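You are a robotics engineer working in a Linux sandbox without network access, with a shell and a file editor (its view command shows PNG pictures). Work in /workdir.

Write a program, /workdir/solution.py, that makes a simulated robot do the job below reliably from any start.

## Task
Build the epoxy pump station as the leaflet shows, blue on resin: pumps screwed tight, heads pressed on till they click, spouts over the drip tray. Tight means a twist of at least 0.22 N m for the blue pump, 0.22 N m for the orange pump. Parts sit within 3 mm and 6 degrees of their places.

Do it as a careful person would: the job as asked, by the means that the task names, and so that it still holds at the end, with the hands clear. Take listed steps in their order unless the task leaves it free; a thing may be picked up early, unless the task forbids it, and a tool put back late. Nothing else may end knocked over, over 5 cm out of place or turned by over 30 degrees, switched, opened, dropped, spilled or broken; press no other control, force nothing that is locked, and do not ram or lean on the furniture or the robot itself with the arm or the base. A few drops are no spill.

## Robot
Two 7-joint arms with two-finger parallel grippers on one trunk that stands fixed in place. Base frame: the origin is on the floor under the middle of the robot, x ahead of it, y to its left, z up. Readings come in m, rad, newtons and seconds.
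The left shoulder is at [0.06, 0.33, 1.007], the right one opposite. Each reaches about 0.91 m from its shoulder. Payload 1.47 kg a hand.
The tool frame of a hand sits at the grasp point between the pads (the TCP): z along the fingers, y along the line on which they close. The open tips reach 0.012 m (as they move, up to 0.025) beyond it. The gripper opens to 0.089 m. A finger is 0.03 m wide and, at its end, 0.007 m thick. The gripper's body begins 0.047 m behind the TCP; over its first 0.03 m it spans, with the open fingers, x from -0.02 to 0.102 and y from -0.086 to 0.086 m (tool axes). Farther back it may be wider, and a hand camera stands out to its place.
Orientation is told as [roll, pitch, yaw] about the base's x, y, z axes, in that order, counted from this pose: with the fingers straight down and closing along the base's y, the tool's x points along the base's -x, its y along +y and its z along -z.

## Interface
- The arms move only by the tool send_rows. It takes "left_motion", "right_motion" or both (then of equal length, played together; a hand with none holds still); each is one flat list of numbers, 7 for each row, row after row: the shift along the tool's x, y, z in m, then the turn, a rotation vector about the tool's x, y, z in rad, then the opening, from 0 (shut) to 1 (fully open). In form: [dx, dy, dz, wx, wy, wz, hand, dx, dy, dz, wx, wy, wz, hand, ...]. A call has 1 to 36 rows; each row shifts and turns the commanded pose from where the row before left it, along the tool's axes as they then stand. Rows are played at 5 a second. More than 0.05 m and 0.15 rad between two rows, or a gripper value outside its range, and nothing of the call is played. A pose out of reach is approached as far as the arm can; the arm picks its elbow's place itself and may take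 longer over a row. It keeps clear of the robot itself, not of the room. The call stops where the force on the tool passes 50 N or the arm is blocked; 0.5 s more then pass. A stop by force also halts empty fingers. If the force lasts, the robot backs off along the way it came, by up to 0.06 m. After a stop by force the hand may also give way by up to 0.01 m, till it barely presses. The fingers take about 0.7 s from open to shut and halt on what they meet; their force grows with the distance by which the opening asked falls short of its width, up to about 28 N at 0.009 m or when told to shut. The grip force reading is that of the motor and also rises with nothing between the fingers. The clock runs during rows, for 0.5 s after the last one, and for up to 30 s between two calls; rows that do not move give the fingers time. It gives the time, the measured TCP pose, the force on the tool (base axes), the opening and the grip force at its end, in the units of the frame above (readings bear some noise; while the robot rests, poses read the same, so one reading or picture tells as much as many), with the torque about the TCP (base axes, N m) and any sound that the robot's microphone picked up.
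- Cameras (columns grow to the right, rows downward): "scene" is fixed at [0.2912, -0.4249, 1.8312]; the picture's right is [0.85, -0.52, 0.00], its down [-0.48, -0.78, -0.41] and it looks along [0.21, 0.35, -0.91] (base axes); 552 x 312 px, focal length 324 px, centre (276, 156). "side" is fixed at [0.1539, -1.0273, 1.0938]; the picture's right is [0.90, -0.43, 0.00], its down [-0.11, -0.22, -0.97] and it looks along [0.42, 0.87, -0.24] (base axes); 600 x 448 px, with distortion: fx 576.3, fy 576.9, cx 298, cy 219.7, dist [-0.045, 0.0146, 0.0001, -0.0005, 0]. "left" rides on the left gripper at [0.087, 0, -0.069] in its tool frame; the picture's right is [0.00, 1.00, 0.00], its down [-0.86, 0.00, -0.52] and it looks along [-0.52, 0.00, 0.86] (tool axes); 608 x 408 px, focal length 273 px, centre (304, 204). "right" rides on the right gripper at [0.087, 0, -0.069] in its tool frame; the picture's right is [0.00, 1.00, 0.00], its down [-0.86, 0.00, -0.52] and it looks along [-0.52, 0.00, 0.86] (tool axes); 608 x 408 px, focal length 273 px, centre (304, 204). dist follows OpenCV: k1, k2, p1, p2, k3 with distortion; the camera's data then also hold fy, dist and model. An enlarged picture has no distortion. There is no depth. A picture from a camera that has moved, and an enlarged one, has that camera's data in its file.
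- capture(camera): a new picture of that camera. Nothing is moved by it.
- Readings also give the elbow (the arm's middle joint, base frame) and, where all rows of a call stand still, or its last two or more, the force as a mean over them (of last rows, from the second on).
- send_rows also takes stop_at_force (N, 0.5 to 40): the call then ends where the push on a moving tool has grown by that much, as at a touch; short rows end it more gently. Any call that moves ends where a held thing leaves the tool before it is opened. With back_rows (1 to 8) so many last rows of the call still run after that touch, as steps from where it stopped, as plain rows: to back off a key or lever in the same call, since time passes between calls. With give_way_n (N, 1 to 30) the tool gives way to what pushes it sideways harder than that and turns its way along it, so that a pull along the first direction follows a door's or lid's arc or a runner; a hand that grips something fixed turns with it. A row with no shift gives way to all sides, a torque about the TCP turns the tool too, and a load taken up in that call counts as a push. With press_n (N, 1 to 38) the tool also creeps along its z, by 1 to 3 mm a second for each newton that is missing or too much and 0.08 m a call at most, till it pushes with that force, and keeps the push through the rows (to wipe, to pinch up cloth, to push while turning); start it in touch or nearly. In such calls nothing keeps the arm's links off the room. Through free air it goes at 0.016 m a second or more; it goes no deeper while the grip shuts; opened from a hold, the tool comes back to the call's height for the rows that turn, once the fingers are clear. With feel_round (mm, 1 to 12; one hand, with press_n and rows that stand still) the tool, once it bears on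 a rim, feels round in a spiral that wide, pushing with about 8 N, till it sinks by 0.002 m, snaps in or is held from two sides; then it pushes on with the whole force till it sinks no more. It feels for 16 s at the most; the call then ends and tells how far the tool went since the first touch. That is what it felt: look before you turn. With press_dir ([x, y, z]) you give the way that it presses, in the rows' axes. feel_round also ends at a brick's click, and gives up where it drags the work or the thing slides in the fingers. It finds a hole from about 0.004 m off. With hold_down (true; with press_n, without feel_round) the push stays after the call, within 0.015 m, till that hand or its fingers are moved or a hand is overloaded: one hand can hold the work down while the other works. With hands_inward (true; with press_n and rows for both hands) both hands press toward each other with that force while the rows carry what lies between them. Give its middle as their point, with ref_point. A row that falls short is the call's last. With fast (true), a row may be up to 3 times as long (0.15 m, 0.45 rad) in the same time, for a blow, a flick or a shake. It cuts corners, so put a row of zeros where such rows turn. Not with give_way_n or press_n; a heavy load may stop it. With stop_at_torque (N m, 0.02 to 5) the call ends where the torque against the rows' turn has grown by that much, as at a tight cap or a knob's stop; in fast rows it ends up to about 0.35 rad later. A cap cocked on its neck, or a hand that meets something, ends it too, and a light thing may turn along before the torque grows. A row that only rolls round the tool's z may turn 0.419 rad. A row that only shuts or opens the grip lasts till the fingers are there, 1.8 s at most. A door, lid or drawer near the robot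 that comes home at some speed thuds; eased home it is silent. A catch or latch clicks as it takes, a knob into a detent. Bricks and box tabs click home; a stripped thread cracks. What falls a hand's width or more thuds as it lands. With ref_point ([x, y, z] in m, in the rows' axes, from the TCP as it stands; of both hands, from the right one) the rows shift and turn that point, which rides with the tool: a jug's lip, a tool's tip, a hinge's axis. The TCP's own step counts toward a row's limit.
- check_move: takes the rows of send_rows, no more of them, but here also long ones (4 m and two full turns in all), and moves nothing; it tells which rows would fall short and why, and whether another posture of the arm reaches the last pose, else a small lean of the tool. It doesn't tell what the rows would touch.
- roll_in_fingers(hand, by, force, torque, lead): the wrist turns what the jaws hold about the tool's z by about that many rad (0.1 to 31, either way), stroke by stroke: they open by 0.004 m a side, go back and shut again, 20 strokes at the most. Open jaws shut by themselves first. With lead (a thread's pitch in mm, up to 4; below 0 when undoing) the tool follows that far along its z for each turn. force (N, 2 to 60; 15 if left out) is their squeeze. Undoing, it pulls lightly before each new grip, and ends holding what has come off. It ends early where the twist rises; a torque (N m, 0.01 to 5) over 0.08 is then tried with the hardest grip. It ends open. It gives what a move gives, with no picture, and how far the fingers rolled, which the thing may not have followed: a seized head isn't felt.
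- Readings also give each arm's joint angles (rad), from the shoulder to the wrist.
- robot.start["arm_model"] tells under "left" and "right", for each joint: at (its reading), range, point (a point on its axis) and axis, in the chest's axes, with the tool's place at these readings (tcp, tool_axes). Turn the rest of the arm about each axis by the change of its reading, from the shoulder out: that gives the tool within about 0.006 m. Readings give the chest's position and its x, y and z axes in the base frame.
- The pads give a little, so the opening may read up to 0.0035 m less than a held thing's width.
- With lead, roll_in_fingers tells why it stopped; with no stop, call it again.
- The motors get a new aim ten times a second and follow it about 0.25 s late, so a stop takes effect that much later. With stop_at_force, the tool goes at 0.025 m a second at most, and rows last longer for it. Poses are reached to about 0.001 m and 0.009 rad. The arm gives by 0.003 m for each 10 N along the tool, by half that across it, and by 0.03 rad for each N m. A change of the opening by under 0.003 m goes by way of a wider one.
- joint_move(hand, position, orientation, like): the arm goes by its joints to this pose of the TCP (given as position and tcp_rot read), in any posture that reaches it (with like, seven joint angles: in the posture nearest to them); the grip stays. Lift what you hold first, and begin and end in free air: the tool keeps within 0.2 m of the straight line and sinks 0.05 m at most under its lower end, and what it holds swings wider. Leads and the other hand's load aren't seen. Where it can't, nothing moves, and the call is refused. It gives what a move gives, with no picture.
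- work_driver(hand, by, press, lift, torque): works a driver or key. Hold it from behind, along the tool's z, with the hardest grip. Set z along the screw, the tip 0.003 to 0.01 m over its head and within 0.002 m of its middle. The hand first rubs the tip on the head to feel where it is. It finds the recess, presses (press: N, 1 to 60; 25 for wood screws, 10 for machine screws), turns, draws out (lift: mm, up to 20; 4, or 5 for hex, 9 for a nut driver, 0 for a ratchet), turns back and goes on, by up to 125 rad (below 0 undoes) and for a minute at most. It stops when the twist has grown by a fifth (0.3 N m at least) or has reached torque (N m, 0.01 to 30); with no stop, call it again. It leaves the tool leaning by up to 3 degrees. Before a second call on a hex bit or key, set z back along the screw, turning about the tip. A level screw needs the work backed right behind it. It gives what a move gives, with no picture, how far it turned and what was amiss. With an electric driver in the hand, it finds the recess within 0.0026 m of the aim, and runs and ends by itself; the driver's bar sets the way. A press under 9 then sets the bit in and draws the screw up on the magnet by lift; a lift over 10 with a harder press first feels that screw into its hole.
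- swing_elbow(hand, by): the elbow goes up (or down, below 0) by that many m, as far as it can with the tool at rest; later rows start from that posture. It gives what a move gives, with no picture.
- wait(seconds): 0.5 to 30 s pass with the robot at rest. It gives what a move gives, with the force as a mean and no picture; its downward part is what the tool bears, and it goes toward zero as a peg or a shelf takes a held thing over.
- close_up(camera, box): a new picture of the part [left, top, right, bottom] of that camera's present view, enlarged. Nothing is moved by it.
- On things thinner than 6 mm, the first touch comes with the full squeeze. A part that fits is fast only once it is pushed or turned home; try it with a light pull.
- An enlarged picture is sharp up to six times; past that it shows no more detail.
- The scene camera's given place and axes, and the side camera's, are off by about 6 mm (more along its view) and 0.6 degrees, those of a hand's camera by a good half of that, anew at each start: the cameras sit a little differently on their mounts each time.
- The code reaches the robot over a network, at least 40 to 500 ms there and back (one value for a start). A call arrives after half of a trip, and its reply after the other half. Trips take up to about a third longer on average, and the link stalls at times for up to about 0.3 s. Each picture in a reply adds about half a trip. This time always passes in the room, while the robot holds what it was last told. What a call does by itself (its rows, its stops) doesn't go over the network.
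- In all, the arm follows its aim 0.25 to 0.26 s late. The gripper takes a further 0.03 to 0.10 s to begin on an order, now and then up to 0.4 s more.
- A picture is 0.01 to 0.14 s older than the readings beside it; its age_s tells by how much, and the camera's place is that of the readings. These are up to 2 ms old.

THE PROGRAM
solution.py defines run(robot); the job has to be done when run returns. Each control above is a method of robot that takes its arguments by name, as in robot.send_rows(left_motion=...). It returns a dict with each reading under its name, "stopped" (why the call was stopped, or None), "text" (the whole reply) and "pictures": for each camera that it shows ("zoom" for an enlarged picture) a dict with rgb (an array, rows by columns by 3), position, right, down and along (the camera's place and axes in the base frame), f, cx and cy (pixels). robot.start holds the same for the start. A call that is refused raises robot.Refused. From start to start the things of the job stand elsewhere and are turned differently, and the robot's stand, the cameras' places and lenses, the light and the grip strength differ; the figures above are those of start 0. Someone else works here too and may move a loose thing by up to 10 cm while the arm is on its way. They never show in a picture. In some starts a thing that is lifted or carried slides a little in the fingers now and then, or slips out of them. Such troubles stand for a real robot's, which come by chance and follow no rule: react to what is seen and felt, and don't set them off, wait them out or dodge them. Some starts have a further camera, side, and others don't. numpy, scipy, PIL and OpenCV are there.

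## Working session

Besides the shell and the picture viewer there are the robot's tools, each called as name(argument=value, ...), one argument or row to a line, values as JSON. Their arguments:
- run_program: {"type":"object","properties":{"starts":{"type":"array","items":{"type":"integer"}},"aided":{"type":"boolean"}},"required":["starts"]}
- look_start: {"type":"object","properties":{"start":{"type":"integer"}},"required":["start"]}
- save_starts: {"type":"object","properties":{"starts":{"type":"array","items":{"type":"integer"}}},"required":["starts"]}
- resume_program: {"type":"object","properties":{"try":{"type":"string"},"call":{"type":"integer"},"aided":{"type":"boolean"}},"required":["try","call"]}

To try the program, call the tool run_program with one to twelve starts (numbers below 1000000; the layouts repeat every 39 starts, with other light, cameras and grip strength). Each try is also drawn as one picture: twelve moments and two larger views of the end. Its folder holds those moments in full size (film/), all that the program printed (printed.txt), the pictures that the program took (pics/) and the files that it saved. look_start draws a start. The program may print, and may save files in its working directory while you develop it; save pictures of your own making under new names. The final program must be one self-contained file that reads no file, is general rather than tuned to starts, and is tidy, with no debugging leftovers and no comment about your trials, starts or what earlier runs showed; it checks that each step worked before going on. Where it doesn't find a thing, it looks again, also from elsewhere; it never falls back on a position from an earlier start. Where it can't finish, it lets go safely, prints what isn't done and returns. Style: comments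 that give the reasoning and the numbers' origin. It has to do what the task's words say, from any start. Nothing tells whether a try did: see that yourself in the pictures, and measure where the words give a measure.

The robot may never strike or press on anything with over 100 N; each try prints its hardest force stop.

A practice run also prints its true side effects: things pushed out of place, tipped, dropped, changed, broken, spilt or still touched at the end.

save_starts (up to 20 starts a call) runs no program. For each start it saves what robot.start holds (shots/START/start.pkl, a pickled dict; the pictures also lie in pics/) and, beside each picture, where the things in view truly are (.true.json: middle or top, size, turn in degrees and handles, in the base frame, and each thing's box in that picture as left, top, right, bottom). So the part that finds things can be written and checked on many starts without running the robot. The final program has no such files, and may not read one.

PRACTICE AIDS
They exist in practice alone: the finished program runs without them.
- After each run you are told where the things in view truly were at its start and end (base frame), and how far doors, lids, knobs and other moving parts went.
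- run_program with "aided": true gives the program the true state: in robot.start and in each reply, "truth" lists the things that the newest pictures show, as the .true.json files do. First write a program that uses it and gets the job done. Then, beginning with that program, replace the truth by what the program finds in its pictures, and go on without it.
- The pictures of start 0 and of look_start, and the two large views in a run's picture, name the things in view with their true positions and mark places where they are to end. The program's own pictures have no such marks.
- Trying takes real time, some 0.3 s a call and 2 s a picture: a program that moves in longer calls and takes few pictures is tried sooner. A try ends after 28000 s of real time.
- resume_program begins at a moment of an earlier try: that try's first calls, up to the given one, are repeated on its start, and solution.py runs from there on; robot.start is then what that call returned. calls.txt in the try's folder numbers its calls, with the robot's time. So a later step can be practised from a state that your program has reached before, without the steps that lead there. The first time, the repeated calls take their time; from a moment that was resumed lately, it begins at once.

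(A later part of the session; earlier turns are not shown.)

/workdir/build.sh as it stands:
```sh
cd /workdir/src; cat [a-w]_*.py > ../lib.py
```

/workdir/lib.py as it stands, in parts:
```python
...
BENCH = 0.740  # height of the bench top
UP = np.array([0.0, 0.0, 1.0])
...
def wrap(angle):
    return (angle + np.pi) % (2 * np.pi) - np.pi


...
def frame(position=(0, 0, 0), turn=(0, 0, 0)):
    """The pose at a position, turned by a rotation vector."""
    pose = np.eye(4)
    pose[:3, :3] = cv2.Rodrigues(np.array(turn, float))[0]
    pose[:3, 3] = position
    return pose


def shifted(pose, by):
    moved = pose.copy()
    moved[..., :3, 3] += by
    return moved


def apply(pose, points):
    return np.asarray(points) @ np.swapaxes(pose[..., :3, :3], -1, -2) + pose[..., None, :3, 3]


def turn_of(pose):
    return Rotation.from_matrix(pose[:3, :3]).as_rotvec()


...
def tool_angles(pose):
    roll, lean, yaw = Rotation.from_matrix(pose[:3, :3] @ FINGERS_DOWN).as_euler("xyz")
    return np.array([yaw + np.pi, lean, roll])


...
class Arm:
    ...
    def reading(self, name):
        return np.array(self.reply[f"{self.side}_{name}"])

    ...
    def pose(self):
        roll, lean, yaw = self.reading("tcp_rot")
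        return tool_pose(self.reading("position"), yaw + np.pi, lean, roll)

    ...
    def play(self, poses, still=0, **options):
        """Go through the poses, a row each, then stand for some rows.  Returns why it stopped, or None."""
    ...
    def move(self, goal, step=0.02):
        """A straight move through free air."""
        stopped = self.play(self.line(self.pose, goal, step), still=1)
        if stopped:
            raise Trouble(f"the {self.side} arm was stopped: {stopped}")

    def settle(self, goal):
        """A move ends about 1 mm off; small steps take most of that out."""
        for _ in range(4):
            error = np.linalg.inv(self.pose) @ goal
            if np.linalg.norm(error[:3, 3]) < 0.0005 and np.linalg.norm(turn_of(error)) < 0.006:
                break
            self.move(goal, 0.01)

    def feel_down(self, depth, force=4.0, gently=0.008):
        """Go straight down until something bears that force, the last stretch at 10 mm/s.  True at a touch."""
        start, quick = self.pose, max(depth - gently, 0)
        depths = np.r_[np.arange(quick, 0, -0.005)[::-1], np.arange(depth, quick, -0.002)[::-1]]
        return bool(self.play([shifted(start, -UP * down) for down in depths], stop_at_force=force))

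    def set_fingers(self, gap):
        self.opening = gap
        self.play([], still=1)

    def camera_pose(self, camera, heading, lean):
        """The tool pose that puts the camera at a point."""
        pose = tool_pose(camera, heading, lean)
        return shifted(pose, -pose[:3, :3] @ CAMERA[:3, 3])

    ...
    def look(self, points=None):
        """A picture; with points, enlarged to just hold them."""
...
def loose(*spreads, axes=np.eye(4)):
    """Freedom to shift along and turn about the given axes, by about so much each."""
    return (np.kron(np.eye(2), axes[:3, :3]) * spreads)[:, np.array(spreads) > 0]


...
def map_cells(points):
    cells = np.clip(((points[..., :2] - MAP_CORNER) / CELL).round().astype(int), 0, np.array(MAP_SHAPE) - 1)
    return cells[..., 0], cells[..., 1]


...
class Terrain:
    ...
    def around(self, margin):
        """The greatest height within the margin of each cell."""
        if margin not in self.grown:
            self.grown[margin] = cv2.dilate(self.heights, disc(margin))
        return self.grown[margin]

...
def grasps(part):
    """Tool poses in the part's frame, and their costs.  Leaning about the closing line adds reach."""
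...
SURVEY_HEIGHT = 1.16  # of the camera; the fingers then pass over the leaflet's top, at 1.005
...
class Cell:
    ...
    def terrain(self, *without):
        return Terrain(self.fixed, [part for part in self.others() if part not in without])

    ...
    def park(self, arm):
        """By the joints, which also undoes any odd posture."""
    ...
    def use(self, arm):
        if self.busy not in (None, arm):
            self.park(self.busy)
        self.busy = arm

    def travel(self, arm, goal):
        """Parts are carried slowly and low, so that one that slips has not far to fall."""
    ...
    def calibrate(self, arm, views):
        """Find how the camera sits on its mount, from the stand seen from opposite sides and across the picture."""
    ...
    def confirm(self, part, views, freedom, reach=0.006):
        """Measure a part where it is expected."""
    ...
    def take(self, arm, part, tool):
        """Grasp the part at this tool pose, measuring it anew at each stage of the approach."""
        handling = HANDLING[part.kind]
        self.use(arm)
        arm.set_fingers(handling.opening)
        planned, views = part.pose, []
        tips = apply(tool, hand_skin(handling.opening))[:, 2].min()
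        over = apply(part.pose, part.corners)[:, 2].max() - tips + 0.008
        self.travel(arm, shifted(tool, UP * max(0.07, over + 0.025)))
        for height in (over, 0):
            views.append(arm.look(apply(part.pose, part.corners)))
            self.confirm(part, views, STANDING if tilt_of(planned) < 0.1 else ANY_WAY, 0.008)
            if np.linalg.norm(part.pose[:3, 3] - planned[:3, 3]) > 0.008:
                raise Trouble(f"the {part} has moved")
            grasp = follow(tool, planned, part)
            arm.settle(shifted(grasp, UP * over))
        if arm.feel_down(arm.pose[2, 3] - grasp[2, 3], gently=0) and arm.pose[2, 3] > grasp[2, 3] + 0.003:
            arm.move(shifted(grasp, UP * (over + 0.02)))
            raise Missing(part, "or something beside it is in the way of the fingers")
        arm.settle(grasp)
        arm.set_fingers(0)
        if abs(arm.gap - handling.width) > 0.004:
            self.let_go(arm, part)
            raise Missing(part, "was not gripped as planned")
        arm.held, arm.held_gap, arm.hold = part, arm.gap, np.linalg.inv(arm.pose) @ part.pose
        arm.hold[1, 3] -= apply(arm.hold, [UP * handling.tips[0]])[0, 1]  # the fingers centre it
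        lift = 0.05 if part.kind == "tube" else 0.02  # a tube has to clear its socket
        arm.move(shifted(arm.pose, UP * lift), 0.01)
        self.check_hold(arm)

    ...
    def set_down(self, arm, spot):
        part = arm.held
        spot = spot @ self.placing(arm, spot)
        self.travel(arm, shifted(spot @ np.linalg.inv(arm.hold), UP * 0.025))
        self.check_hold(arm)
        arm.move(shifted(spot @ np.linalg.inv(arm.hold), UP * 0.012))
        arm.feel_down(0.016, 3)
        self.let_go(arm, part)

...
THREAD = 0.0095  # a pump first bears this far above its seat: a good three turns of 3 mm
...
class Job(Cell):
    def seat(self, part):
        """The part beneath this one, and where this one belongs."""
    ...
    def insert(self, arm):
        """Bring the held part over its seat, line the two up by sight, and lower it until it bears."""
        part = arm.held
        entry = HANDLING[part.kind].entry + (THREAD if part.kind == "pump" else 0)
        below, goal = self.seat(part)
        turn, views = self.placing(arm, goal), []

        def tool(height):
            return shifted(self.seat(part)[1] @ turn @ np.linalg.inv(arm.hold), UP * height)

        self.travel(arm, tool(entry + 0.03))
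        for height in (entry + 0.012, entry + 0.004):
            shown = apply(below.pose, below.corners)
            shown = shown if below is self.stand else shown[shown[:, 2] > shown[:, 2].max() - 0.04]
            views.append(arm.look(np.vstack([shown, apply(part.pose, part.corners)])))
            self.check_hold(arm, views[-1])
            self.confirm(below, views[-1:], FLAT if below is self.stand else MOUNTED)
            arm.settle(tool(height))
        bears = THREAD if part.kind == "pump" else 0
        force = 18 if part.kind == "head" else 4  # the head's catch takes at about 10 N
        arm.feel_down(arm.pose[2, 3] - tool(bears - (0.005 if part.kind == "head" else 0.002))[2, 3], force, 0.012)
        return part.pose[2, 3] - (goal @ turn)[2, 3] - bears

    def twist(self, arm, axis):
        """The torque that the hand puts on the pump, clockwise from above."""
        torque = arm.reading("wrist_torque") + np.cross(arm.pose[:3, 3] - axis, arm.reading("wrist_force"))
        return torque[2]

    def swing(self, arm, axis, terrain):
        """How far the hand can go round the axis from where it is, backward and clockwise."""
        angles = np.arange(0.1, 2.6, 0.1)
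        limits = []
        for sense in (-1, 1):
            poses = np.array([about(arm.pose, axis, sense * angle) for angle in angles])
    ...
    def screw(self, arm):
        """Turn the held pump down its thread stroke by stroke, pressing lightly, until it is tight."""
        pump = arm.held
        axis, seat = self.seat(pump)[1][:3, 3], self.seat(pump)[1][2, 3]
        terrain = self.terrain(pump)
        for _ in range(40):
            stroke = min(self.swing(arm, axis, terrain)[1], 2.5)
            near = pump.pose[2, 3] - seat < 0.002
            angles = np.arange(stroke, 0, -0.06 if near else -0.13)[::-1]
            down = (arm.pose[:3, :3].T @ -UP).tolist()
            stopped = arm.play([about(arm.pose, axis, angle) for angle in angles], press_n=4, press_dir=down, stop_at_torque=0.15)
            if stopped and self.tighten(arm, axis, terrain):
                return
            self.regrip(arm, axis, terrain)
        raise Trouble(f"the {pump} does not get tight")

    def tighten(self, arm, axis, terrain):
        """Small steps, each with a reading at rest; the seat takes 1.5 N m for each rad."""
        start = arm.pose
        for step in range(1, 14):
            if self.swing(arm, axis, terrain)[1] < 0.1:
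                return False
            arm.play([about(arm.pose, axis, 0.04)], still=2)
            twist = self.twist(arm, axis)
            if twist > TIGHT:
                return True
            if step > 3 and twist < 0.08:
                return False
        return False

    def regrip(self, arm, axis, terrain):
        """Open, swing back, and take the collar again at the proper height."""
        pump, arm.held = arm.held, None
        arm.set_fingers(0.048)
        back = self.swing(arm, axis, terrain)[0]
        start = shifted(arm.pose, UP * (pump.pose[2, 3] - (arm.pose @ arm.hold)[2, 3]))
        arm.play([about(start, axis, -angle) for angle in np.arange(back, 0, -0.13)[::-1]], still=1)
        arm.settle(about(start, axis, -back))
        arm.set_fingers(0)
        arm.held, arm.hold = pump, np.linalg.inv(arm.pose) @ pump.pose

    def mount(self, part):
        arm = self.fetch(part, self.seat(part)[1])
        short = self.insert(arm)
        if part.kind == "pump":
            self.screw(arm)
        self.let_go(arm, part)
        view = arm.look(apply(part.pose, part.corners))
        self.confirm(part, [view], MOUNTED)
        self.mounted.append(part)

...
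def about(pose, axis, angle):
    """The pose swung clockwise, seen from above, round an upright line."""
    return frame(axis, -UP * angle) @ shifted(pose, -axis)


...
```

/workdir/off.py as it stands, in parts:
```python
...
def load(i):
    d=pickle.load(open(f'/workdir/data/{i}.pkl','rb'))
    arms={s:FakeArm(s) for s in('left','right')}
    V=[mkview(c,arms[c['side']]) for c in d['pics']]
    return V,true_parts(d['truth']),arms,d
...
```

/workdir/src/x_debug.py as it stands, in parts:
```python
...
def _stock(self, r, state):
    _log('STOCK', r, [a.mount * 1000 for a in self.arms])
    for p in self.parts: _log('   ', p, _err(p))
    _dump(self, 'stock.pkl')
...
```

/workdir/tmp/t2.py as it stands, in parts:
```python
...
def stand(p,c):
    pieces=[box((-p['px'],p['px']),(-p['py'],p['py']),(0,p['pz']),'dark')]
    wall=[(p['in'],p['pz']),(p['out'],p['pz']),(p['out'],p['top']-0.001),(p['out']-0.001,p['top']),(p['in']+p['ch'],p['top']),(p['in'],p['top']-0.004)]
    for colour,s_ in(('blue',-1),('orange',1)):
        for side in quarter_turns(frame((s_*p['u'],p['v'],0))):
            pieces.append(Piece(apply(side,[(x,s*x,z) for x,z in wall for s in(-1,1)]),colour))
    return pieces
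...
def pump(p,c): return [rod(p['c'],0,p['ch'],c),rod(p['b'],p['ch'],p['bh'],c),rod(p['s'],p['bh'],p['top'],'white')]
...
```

```bash
cd /workdir && python - <<'EOF'
p='src/c_arm.py'; s=open(p).read()
a=s.index("    def settle("); b=s.index("    def set_fingers")
s=s[:a]+'''    def settle(self, goal):
        """Every move ends some 0.5 mm off by chance; only a larger error is worth another."""
        for _ in range(3):
            error = np.linalg.inv(self.pose) @ goal
            if np.linalg.norm(error[:3, 3]) < 0.0012 and np.linalg.norm(turn_of(error)) < 0.012:
                break
            self.move(goal, 0.01)

    def feel_down(self, goal, force=4.0, gently=0.008):
        """Go down to the goal until something bears that force, the last stretch at 10 mm/s.  True at a touch."""
        depth = max(self.pose[2, 3] - goal[2, 3], 0.001)
        heights = np.r_[np.arange(0, min(gently, depth), 0.002), np.arange(gently, depth, 0.005)][::-1]
        return bool(self.play([shifted(goal, UP * height) for height in heights], stop_at_force=force))

    def push_down(self, poses, force, still=0, **options):
        """Play the poses while the tool creeps down as needed to press with that force."""
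        return self.play(poses, still, press_n=force, press_dir=(-self.pose[2, :3]).tolist(), **options)

'''+s[b:]
open(p,'w').write(s)
p='src/g_cell.py'; s=open(p).read()
s=s.replace("if arm.feel_down(arm.pose[2, 3] - grasp[2, 3], gently=0) and","if arm.feel_down(grasp, gently=0) and")
s=s.replace("arm.feel_down(0.016, 3)","arm.feel_down(shifted(spot @ np.linalg.inv(arm.hold), -UP * 0.004), 3)")
open(p,'w').write(s)
p='src/h_job.py'; s=open(p).read()
a=s.index("        bears = THREAD if"); b=s.index("    def twist(")
s=s[:a]+'''        bears = THREAD if part.kind == "pump" else 0
        for _ in range(2):
            arm.feel_down(tool(bears - 0.003), 8, 0.012)
            short = arm.pose[2, 3] - tool(bears)[2, 3]
            print('short', short, arm.reply['text'][-400:] if short > 0.002 else '')
            if short < 0.0022 or part.kind == 'head':
                break
            arm.push_down([], 10, still=2, feel_round=4)
            print(arm.reply['stopped'], arm.reply['text'][:300], arm.pose[2, 3] - tool(bears)[2, 3])
        if part.kind == 'head':
            arm.feel_down(tool(-0.012), 20, 0.03)
            print('head', arm.pose[2, 3] - tool(0)[2, 3], arm.reading('wrist_force'), 'snap' in arm.reply['text'])
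        return short

'''+s[b:]
a=s.index("    def tighten("); b=s.index("    def mount(")
s=s[:a]+'''    def tighten(self, arm, axis, terrain):
        def show(tag):
            T={t['name']:t for t in self.robot.capture(camera=arm.side)['truth']}
            tq=arm.reading('wrist_torque')+np.cross(arm.pose[:3,3]-axis,arm.reading('wrist_force'))
            print(tag,'hand %.1f'%np.degrees(wrap(tool_angles(arm.pose)[0])),'tq',tq*100,'F',arm.reading('wrist_force'),'gap %.4f'%arm.gap,arm.reading('grasp_force'),[ (T[n]['yaw']) for n in('blue pump','resin dispenser bottle','pump stand') if n in T],T['blue pump']['foot_top_z'])
        show('stop')
        if arm.held.pose[2, 3] - self.seat(arm.held)[1][2, 3] > 0.003: return False
        for r in range(2):
            self.regrip(arm, axis, terrain); show('regrip')
            for step in range(14):
                arm.play([about(arm.pose, axis, 0.04)], still=2); show(step)
                if self.twist(arm, axis) > 0.5: break
        return True

    def regrip(self, arm, axis, terrain):
        """Open, swing back, and take the collar again at the proper height."""
        pump, arm.held = arm.held, None
        arm.set_fingers(0.048)
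        back = self.swing(arm, axis, terrain)[0]
        heading = tool_angles(arm.pose)[0] + back
        arm.play([about(arm.pose, axis, -angle) for angle in np.arange(back, 0, -0.13)[::-1]], still=1)
        pump.pose = frame((*axis[:2], pump.pose[2, 3]))
        self.confirm(pump, [arm.look(apply(pump.pose, pump.corners))], loose(0.001, 0.001, 0.002, 0, 0, 0), 0.004)
        grasp = frame(pump.pose[:3, 3], UP * heading) @ self.grasp
        arm.settle(grasp)
        arm.set_fingers(0)
        arm.held, arm.hold = pump, np.linalg.inv(arm.pose) @ pump.pose

'''+s[b:]
s=s.replace('''        terrain = self.terrain(pump)
        for _ in range(40):''','''        terrain = self.terrain(pump)
        poses = grasps(pump)[0]
        self.grasp = min(poses, key=lambda pose: abs(tool_angles(pose)[1] - tool_angles(arm.pose)[1]) + pose[2, 3])
        for _ in range(40):''')
s=s.replace('''            down = (arm.pose[:3, :3].T @ -UP).tolist()
            stopped = arm.play([about(arm.pose, axis, angle) for angle in angles], press_n=4, press_dir=down, stop_at_torque=0.15)
''','''            stopped = arm.push_down([about(arm.pose, axis, angle) for angle in angles], 4, stop_at_torque=0.15)
''')
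open(p,'w').write(s)
EOF
cat > src/y_fast.py <<'EOF'


def _fast_stock(self):
    import glob
    for arm in self.arms: self.park(arm)
    T = [t for t in self.robot.start['truth'] if t['name'] == 'pump stand'][0]
    c = min((pickle.load(open(f, 'rb')) for f in glob.glob('/workdir/data/c*.pkl')), key=lambda c: np.linalg.norm(c['poses'][0][:2, 3] - T['centre'][:2]))
    for p, q in zip(self.parts, c['poses']): p.pose = q
    self.fixed.heights = c['fixed']
    m = Terrain(parts=self.parts).around(0.014) > BENCH
    self.fixed.heights[m & (self.fixed.heights > BENCH + 0.0135) & (np.abs(self.fixed.heights - BENCH - 0.042) > 1e-4)] = BENCH
    fp = np.vstack([np.c_[map_cells(apply(p.pose, p.corners))] for p in self.parts] + [np.argwhere(np.abs(self.fixed.heights - BENCH - 0.004) < 1e-4)])
    cv2.fillConvexPoly(self.floor, cv2.convexHull(fp[:, ::-1].astype(np.int32)), 1)
    for arm in self.arms:
        self.use(arm); views = []
        for y in (0.1, -0.1):
            self.travel(arm, arm.camera_pose([0.5, self.stand.pose[1, 3] / 2 + y * arm.sign, SURVEY_HEIGHT], 0, 0.42)); views.append(arm.look())
        self.calibrate(arm, views)
    _stock(self, None, None)
Cell.take_stock = _fast_stock
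EOF
cat > tmp/e3.py <<'EOF'
Job.steps = lambda s: [s.bottles['blue'], s.tubes['blue'], s.pumps['blue'], s.heads['blue']]
EOF
sed -i 's/^_wrap(Job, .twist.*//' src/x_debug.py
sh build.sh; cat lib.py src/x_debug.py src/y_fast.py tmp/e3.py > solution.py; python -c "import solution"
```

```text
(no output)
```

run_program(
  starts=[42,5,7,12],
  aided=true,
)

```text
start 42: the program ran to its end; ended at 390 s after 209 calls; force stops 0; side effects: none; picture: runs/021_start42/film.png
truly, at the start (base frame, m): pump stand middle [0.517, -0.089, 0.761], turned 4.0 degrees; steel drip tray middle [0.45, 0.196, 0.752], turned -71.0 degrees; resin dispenser bottle middle [0.398, 0.066, 0.801], turned -74.0 degrees; dip tube middle [0.565, -0.36, 0.807], turned -90.0 degrees; hardener dispenser bottle middle [0.613, 0.239, 0.805], turned 123.0 degrees; dip tube middle [0.635, -0.36, 0.807], turned -90.0 degrees; blue pump middle [0.723, -0.377, 0.771], turned -58.0 degrees; blue pump head middle [0.414, -0.353, 0.757], turned -35.0 degrees; orange pump middle [0.68, -0.144, 0.771], turned 27.0 degrees; orange pump head middle [0.544, -0.465, 0.752], turned 96.0 degrees; bottle tray middle [0.531, 0.223, 0.746], turned -71.0 degrees; pump tray middle [0.535, -0.31, 0.76], turned -90.0 degrees; red plug middle [0.54, 0.42, 0.747], turned -90.0 degrees
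truly, at the end (base frame, m): pump stand middle [0.517, -0.089, 0.761], turned 4.0 degrees; steel drip tray middle [0.45, 0.196, 0.752], turned -71.0 degrees; resin dispenser bottle middle [0.465, -0.058, 0.81], turned -86.0 degrees; dip tube middle [0.465, -0.058, 0.825], turned -59.0 degrees; hardener dispenser bottle middle [0.613, 0.239, 0.805], turned 123.0 degrees; dip tube middle [0.635, -0.36, 0.807], turned -90.0 degrees; blue pump middle [0.465, -0.058, 0.889], turned -34.0 degrees; blue pump head middle [0.467, -0.083, 0.921], turned 5.0 degrees; orange pump middle [0.68, -0.144, 0.771], turned 27.0 degrees; orange pump head middle [0.544, -0.465, 0.752], turned 96.0 degrees; yellow lead middle [0.436, 0.601, 0.743]; red lead middle [0.436, 0.453, 0.743]; yellow plug middle [0.54, 0.568, 0.747], turned -90.0 degrees; red plug middle [0.54, 0.486, 0.747], turned -90.0 degrees; yellow plug middle [0.539, 0.634, 0.747], turned -90.0 degrees

start 5: the program ran to its end; ended at 356 s after 217 calls; force stops 0; side effects: none; picture: runs/021_start5/film.png
truly, at the start (base frame, m): pump stand middle [0.71, -0.053, 0.761], turned 90.0 degrees; steel drip tray middle [0.568, 0.222, 0.752], turned -88.0 degrees; resin dispenser bottle middle [0.49, 0.004, 0.801], turned -144.0 degrees; dip tube middle [0.687, -0.374, 0.807], turned -86.0 degrees; hardener dispenser bottle middle [0.703, 0.352, 0.801], turned -170.0 degrees; dip tube middle [0.757, -0.369, 0.807], turned -86.0 degrees; blue pump middle [0.535, -0.321, 0.775], turned -91.0 degrees; blue pump head middle [0.55, -0.108, 0.752], turned 172.0 degrees; orange pump middle [0.486, -0.093, 0.771], turned -22.0 degrees; orange pump head middle [0.465, -0.19, 0.752], turned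 -11.0 degrees; pump tray middle [0.653, -0.327, 0.76], turned -86.0 degrees; bottle tray middle [0.653, 0.224, 0.746], turned -88.0 degrees; red lead middle [0.536, 0.453, 0.743]; red plug middle [0.64, 0.42, 0.747], turned -90.0 degrees
truly, at the end (base frame, m): pump stand middle [0.71, -0.053, 0.761], turned 90.0 degrees; steel drip tray middle [0.568, 0.222, 0.752], turned -88.0 degrees; resin dispenser bottle middle [0.675, -0.103, 0.81], turned 180.0 degrees; dip tube middle [0.675, -0.102, 0.825], turned -70.0 degrees; hardener dispenser bottle middle [0.703, 0.352, 0.801], turned -170.0 degrees; dip tube middle [0.757, -0.369, 0.807], turned -86.0 degrees; blue pump middle [0.675, -0.103, 0.889], turned 58.0 degrees; blue pump head middle [0.701, -0.102, 0.92], turned 91.0 degrees; orange pump middle [0.486, -0.093, 0.771], turned -22.0 degrees; orange pump head middle [0.465, -0.19, 0.752], turned -11.0 degrees; yellow lead middle [0.536, 0.601, 0.743]; red lead middle [0.536, 0.453, 0.743]

start 7: the program ran to its end; ended at 433 s after 228 calls; force stops 0; side effects: none; picture: runs/021_start7/film.png
truly, at the start (base frame, m): pump stand middle [0.538, -0.099, 0.761], turned -16.0 degrees; steel drip tray middle [0.379, 0.203, 0.752], turned -100.0 degrees; resin dispenser bottle middle [0.555, 0.122, 0.805], turned 163.0 degrees; dip tube middle [0.498, -0.42, 0.807], turned -96.0 degrees; hardener dispenser bottle middle [0.457, 0.314, 0.801], turned 80.0 degrees; dip tube middle [0.567, -0.427, 0.807], turned -96.0 degrees; blue pump middle [0.65, -0.342, 0.771], turned 86.0 degrees; blue pump head middle [0.648, -0.437, 0.752], turned 0.0 degrees; orange pump middle [0.366, -0.033, 0.771], turned -49.0 degrees; orange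 pump head middle [0.428, -0.48, 0.752], turned 148.0 degrees; bottle tray middle [0.462, 0.188, 0.746], turned -100.0 degrees; pump tray middle [0.473, -0.367, 0.76], turned -96.0 degrees; red plug middle [0.49, 0.37, 0.747], turned -90.0 degrees; pump station leaflet middle [0.792, -0.084, 0.873], turned -87.0 degrees; red lead middle [0.386, 0.403, 0.743]; red plug middle [0.49, 0.436, 0.747], turned -90.0 degrees
truly, at the end (base frame, m): pump stand middle [0.538, -0.099, 0.761], turned -16.0 degrees; steel drip tray middle [0.379, 0.203, 0.752], turned -100.0 degrees; resin dispenser bottle middle [0.499, -0.052, 0.81], turned 164.0 degrees; dip tube middle [0.498, -0.052, 0.825], turned -51.0 degrees; hardener dispenser bottle middle [0.457, 0.314, 0.801], turned 80.0 degrees; dip tube middle [0.567, -0.427, 0.807], turned -96.0 degrees; blue pump middle [0.499, -0.052, 0.889], turned 100.0 degrees; blue pump head middle [0.492, -0.076, 0.921], turned -16.0 degrees; orange pump middle [0.366, -0.033, 0.771], turned -49.0 degrees; orange pump head middle [0.428, -0.48, 0.752], turned 148.0 degrees; yellow lead middle [0.386, 0.551, 0.743]; yellow plug middle [0.49, 0.584, 0.747], turned -90.0 degrees; yellow plug middle [0.49, 0.518, 0.747], turned -90.0 degrees; red lead middle [0.386, 0.403, 0.743]; red plug middle [0.49, 0.436, 0.747], turned -90.0 degrees; pump tray middle [0.473, -0.367, 0.76], turned -96.0 degrees

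start 12: the program ran to its end; ended at 569 s after 256 calls; force stops 0; side effects: none; picture: runs/021_start12/film.png
truly, at the start (base frame, m): pump stand middle [0.699, -0.003, 0.761], turned 70.0 degrees; steel drip tray middle [0.61, 0.292, 0.752], turned 60.0 degrees; resin dispenser bottle middle [0.524, 0.126, 0.801], turned -85.0 degrees; dip tube middle [0.665, -0.31, 0.807], turned -90.0 degrees; hardener dispenser bottle middle [0.721, 0.292, 0.805], turned -146.0 degrees; dip tube middle [0.735, -0.31, 0.807], turned -90.0 degrees; blue pump middle [0.494, -0.023, 0.771], turned -52.0 degrees; blue pump head middle [0.785, -0.219, 0.752], turned -41.0 degrees; orange pump middle [0.616, -0.414, 0.771], turned -176.0 degrees; orange pump head middle [0.492, -0.105, 0.752], turned 180.0 degrees; bottle tray middle [0.617, 0.291, 0.746], turned -89.0 degrees
truly, at the end (base frame, m): pump stand middle [0.699, -0.003, 0.761], turned 70.0 degrees; steel drip tray middle [0.61, 0.292, 0.752], turned 60.0 degrees; resin dispenser bottle middle [0.649, -0.038, 0.81], turned -21.0 degrees; dip tube middle [0.649, -0.038, 0.825], turned -58.0 degrees; hardener dispenser bottle middle [0.721, 0.292, 0.805], turned -146.0 degrees; dip tube middle [0.735, -0.31, 0.807], turned -90.0 degrees; blue pump middle [0.649, -0.038, 0.889], turned -118.0 degrees; blue pump head middle [0.673, -0.047, 0.92], turned 69.0 degrees; orange pump middle [0.616, -0.414, 0.771], turned -176.0 degrees; orange pump head middle [0.492, -0.105, 0.752], turned 180.0 degrees; red lead middle [0.536, 0.503, 0.743]; yellow lead middle [0.536, 0.651, 0.743]
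```

```bash
cd /workdir; for s in 42 5 7 12; do echo == $s; grep -E "^(stop|regrip|[0-9]+) hand" runs/021_start$s/printed.txt | python -c "
import sys,re
for l in sys.stdin:
    m=re.match(r'(\S+) hand (\S+) tq \[(.*?)\] F \[(.*?)\] gap (\S+) (\S+) (\[.*?\]) (\[.*\])',l)
    print(m[1],m[2],'tz',m[3].split()[2],'F',' '.join(m[4].split()),m[5][3:],m[7].replace('.0',''),m[8] if m[1] in('stop','regrip') else '')
" | head -32; grep -E "^short|^head|^stopped|^None|END" runs/021_start$s/printed.txt | cut -c1-250; done
```

```text
== 42
stop -45.0 tz -2. F -0.1 0. 0.5 366 [-24, -86, 4] [0.859, 0.92]
regrip 98.3 tz -3. F -0.2 0.7 -0.1 366 [-24, -86, 4] [0.859, 0.92]
0 96.4 tz 13.9 F 1.9 0.6 2.5 366 [-26, -88, 4] 
1 94.2 tz 24. F 0.3 -0.1 0.1 366 [-28, -88, 4] 
2 91.9 tz 41.8 F 2.8 0.8 -0.1 366 [-30, -88, 4] 
3 89.8 tz 39.8 F 2. 0.8 -0.4 366 [-31, -88, 4] 
4 87.5 tz 37.9 F 1. 0.2 0.4 366 [-31, -88, 4] 
5 84.9 tz 34.6 F 2.7 1.3 0.5 366 [-32, -88, 4] 
6 82.6 tz 26.7 F 1.6 -0.1 -0.6 366 [-32, -88, 4] 
7 80.3 tz 29.6 F 2. 1.6 1.2 363 [-32, -88, 4] 
8 77.8 tz 21. F -0.3 0.5 -0.5 363 [-32, -88, 4] 
9 75.6 tz 14.9 F 1.3 0.2 -0.3 361 [-32, -88, 4] 
10 73.9 tz 46.9 F 1. -0.4 -0.1 361 [-32, -88, 4] 
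11 71.5 tz 45.9 F 0.5 -0.4 0.1 353 [-33, -88, 4] 
12 69.6 tz 62.8 F 1.4 0. 0.2 360 [-35, -88, 4] 
regrip -166.0 tz -1. F 0.7 0. 0.6 360 [-34, -88, 4] [0.859, 0.92]
0 -167.8 tz 7.7 F 0.9 -2.9 3. 360 [-35, -88, 4] 
1 -169.4 tz 49.8 F 1.3 -0.7 0.7 356 [-35, -88, 4] 
2 -171.6 tz 51.9 F 1.1 -0.1 2.7 360 [-35, -88, 4] 
short 0.0003712181198207709 
short -3.129904313059484e-05 
short 0.00017937055465178098 
short 0.0033925880893560523 0.73, 1.813, -0.302, 1.299, -0.45]
stopped in row 8 (right hand): the force on the tool changed by as much as was asked; the commanded pose now lies on the row's line, as far along as the tool got
head -0.0003074119106439843 [-0.2  0.2  0.2] True
[ 389.5 c209] END real 700 cpu 31
== 5
stop 153.4 tz -2. F -0.5 0.2 0.4 370 [67, 180, 90] [0.859, 0.92]
regrip -177.9 tz 1.4 F -0.4 -0.9 0.4 366 [67, -180, 90] [0.859, 0.92]
0 -180.0 tz 13.9 F 1.1 -1.3 1. 366 [65, 179, 90] 
1 177.7 tz 14.4 F 0.1 -0.7 -0.3 366 [65, 179, 90] 
2 175.2 tz 10.1 F 0.2 -0.1 0.7 362 [65, 179, 90] 
3 173.1 tz 4.8 F -0.2 0.4 0.2 359 [65, 179, 90] 
4 171.0 tz 13.2 F -0.2 -0.3 0.2 359 [64, 179, 90] 
5 168.8 tz 27.4 F 0. -0.7 0.1 359 [63, 179, 90] 
6 166.6 tz 31.7 F 0.4 -1.2 -0.5 357 [61, 179, 90] 
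7 164.5 tz 42.6 F -0.2 -2.9 -0.2 357 [60, 179, 90] 
8 162.4 tz 51.5 F 1.9 -2.7 0.7 360 [58, 179, 90] 
regrip 178.2 tz 1.2 F -0.6 -0.5 0.5 368 [59, 179, 90] [0.859, 0.92]
0 176.7 tz 27.4 F 0.1 -0.7 -0.4 368 [58, 179, 90] 
1 174.1 tz 23.4 F 0.1 -0.7 -0.3 368 [58, 179, 90] 
2 172.0 tz 17.3 F -0.6 -0.8 -0.6 368 [58, 179, 90] 
3 169.6 tz 13.3 F 0.5 -0.6 -0.4 365 [58, 179, 90] 
4 167.2 tz 9.7 F 0.5 -1.4 1.3 365 [58, 179, 90] 
5 165.1 tz 12. F -0.9 0. 0. 359 [58, 179, 90] 
6 163.1 tz 45.1 F -0.9 -2.1 0.2 356 [58, 179, 90] 
7 160.9 tz 43.2 F 0.9 -2.7 -0.5 359 [58, 179, 90] 
8 158.7 tz 50.1 F -0.4 -2.4 0.7 359 [57, 179, 90] 
short 0.0009214708238881597 
short -0.0001130922572674109 
short 0.00019237684153061707 
short 0.004643663692215472  1.335, 0.843, 1.299, -0.056]
stopped in row 8 (right hand): the force on the tool changed by as much as was asked; the commanded pose now lies on the row's line, as far along as the tool got
head 0.0005436636922154792 [-1.3  0.9 14.8] True
[ 355.4 c217] END real 677 cpu 30
== 7
stop -56.1 tz -0. F 0.5 0.1 0.7 363 [107, 164, -16] [0.859, 0.92]
regrip 86.9 tz 4. F 0. -0.6 -0.1 363 [107, 164, -16] [0.859, 0.92]
0 85.0 tz 17.9 F 0.6 -0.3 0.2 363 [105, 163, -16] 
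1 82.8 tz 26.8 F 1.9 -1.8 0.3 363 [103, 163, -16] 
2 81.0 tz 40.6 F 3.6 -0.1 0.3 363 [101, 163, -16] 
3 78.7 tz 38.8 F 1.8 -1. 0.2 363 [101, 163, -16] 
4 76.4 tz 36.5 F 3. 0.1 -0.5 369 [100, 163, -16] 
5 73.7 tz 37.9 F 1.3 -0.3 0.8 369 [100, 163, -16] 
6 71.6 tz 26. F 0.5 0.7 -2.3 369 [100, 163, -16] 
7 69.0 tz 27. F 1.8 0.4 -0.8 369 [100, 163, -16] 
8 66.7 tz 26.9 F 1.3 0.1 0.2 369 [99, 163, -16] 
9 64.6 tz 26.9 F 1.2 0.7 0. 369 [99, 163, -16] 
10 62.0 tz 17. F 0.6 0.3 0.4 369 [99, 163, -16] 
11 59.8 tz 15. F 0.1 -0.2 1.2 363 [99, 163, -16] 
12 57.3 tz 9. F 0.3 -0.2 1.5 362 [99, 163, -16] 
13 55.4 tz 34. F -1.2 -1.1 -0.8 362 [99, 162, -16] 
regrip -167.8 tz -3.1 F -0.1 0.9 -0.6 369 [100, 163, -16] [0.859, 0.92]
0 -169.5 tz 37.9 F -1.3 1.6 0. 369 [99, 162, -16] 
1 -172.1 tz 27.9 F 0.4 1.7 2.1 369 [99, 162, -16] 
2 -174.0 tz 25.9 F 0.4 0.5 3. 369 [99, 162, -16] 
3 -176.3 tz 23.8 F -0.5 1.8 2.3 369 [99, 162, -16] 
4 -178.7 tz 20.6 F -0.1 2. 2.6 364 [99, 162, -16] 
5 178.6 tz 3.6 F -0.8 2. 3.3 364 [99, 163, -16] 
6 176.3 tz 5.7 F -0.9 2.1 1.1 361 [99, 163, -16] 
7 174.5 tz 35.8 F -1.5 2.2 1.7 355 [99, 163, -16] 
8 172.3 tz 51.9 F -1.5 2.2 3.1 361 [98, 162, -16] 
short 0.03253757631653287 , -0.003, 1.545, -0.002]
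stopped in row 4 (left hand): the force on the tool changed by as much as was asked; the commanded pose now lies on the row's line, as far along as the tool got
stopped in row 2 (left hand): it sank and bears again, or is held from two sides; the commanded pose is now the measured one time: 125.0
short 0.0002375763165328726 
short 0.0009663155266267376 
short -0.00026325318040887336 
short 0.002900414188576006 3, 1.632, -0.169, 1.356, -0.258]
stopped in row 8 (right hand): the force on the tool changed by as much as was asked; the commanded pose now lies on the row's line, as far along as the tool got
head -0.0009995858114240086 [-3.2 -1.6 15.2] True
[ 432.7 c228] END real 772 cpu 31
== 12
stop -61.3 tz -2. F -0.5 -0.1 0.5 360 [-108, -20, 70] [0.859, 0.921]
regrip 82.0 tz 3.9 F -0.1 0.1 -0.5 363 [-108, -20, 70] [0.859, 0.92]
0 80.2 tz 11.3 F 1.1 0.7 0.8 363 [-110, -22, 70] 
1 78.0 tz 24.9 F 2.5 0.4 0. 363 [-112, -22, 70] 
2 75.8 tz 33.8 F 2.1 0. -0.3 363 [-114, -22, 70] 
3 73.7 tz 42.6 F 1.4 -0.2 0.4 363 [-116, -22, 70] 
4 71.3 tz 40.1 F 2.8 -0.7 -0.2 363 [-116, -22, 70] 
5 69.1 tz 43.1 F 3.3 -0.3 -0.3 367 [-117, -22, 70] 
6 66.6 tz 36.3 F 1.5 0.4 -0.1 367 [-117, -22, 70] 
7 64.2 tz 35.8 F 2.2 -0.2 0.2 367 [-117, -22, 70] 
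8 62.1 tz 35.1 F 3.7 0.3 1.1 367 [-118, -22, 70] 
9 59.4 tz 27.4 F 3.2 1.4 0.6 367 [-118, -21, 70] 
10 57.2 tz 22.9 F 2.2 -1.1 2.4 367 [-118, -21, 70] 
11 55.1 tz 22.8 F 3.8 -0.1 0.5 364 [-118, -21, 70] 
12 52.3 tz 12.9 F 1.9 -1.3 0.3 364 [-117, -21, 70] 
13 50.2 tz 12.3 F 1.4 0.1 1.3 360 [-117, -21, 70] 
regrip -178.7 tz 2.1 F -0.2 0.6 0.5 368 [-117, -21, 70] [0.859, 0.92]
0 179.6 tz 34.4 F 1.1 0.7 0.7 368 [-118, -22, 70] 
1 177.5 tz 25.4 F -0.3 2. -1. 368 [-118, -22, 70] 
2 175.1 tz 23. F -0.6 0.8 0.6 368 [-118, -22, 70] 
3 172.6 tz 15.9 F 0.2 -0.7 -0.5 363 [-118, -22, 70] 
4 170.3 tz 8.1 F -0.4 0.9 -0.6 359 [-118, -22, 70] 
5 168.2 tz 28. F -0.1 0. 0.8 359 [-118, -22, 70] 
6 166.2 tz 51.4 F 1.3 0.1 -0.5 357 [-119, -22, 70] 
short 0.0006760803073615484 
short -1.7222860961174646e-05 
short -0.00018380630772729667 
short 0.005466223674542636 4, 0.871, 1.159, 1.782, -2.051]
stopped in row 8 (right hand): the force on the tool changed by as much as was asked; the commanded pose now lies on the row's line, as far along as the tool got
head 0.0006662236745426098 [-3.7 -2.8 18.6] True
[ 569.2 c256] END real 979 cpu 91
```

```bash
cd /workdir && grep -h "confirm blue pump" runs/021_start{5,12}/printed.txt | cut -c1-130 | awk 'NR%3==0' | head -14; grep -h "regrip z" runs/021_start12/printed.txt | cut -c1-100 | head -12; grep -h "heard" runs/021_start*/printed.txt | cut -c1-220
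```

```text
[ 170.2 c90]   confirm blue pump f24 shown 0.75 moved [-1.5 -1.   0.2] err [-0.5  0.6 -0.5] yaw 0.0 tilt 0.0/0 
[ 207.2 c108]   confirm blue pump f27 shown 0.76 moved [-1.3 -1.1 -0.4] err [-0.3  0.5 -0.4] yaw 0.0 tilt 0.0/0 
[ 245.2 c127]   confirm blue pump f30 shown 0.74 moved [-1.2 -1.2 -0. ] err [-0.2  0.4  0. ] yaw 0.0 tilt 0.0/0 
[ 282.1 c146]   confirm blue pump f33 shown 0.73 moved [-1.8 -0.9  0.2] err [-0.8  0.7  0.3] yaw 0.0 tilt 0.0/0 
[ 338.0 c207]   confirm blue pump f40 shown 0.81 moved [ 0.7 -1.3 -0.1] err [ 0.8 -0.5  0.2] yaw 0.0 tilt 0.0/0 
[ 168.5 c72]   confirm blue pump f18 shown 0.96 moved [0.  0.1 0.2] err [ 0.4  1.  -0.3] yaw 0.0 tilt 0.1/0 
[ 232.3 c98]   confirm blue pump f26 shown 0.84 moved [-0.5 -0.7 -0.4] err [1.3 1.  0.2] yaw 0.0 tilt 0.0/0 
[ 279.8 c116]   confirm blue pump f29 shown 0.88 moved [ 0.2 -0.7 -0.4] err [1.  0.9 0.6] yaw 0.0 tilt 0.0/0 
[ 354.8 c163]   confirm blue pump f32 shown 0.80 moved [-0.4 -3.1 -0.6] err [ 0.4 -1.4  0.2] yaw 0.0 tilt 0.0/0 
[ 548.7 c248]   confirm blue pump f46 shown 0.73 moved [-0.1  0.1 -0. ] err [-0.3 -0.3  0.2] yaw 0.0 tilt 0.0/0 
[ 194.2 c83]   regrip z 0.8671 heading 4.20 force [ 0.2 -1.5  4.6]
[ 209.9 c89]   regrip z 0.8662 heading 4.21 force [-1.2 -1.8  5.5]
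[ 225.8 c95]   regrip z 0.8651 heading 4.21 force [ 0.2 -1.3  2.7]
[ 241.4 c101]   regrip z 0.8638 heading 4.20 force [-0.3 -2.9  2.9]
[ 257.6 c107]   regrip z 0.8624 heading 4.21 force [ 0.5 -2.1  4.1]
[ 272.9 c113]   regrip z 0.8615 heading 4.21 force [-1.7 -0.6  3.6]
[ 288.8 c119]   regrip z 0.8605 heading 4.21 force [-0.7 -2.1  5.9]
[ 306.1 c126]   regrip z 0.8593 heading 5.21 force [-0.5 -0.1  0.5]
[ 347.9 c160]   regrip z 0.8593 heading 0.88 force [1.4 0.1 1.3]
[ 556.6 c251]     send_rows {'stop_at_force': 20} stopped: None ['heard: snap']
[ 380.7 c204]     send_rows {'stop_at_force': 20} stopped: stopped in row 8 (right hand): the force on the tool changed by as much as was asked; the  ['heard: snap']
[ 346.2 c212]     send_rows {'stop_at_force': 20} stopped: None ['heard: snap']
[ 423.3 c223]     send_rows {'stop_at_force': 20} stopped: None ['heard: snap']
```

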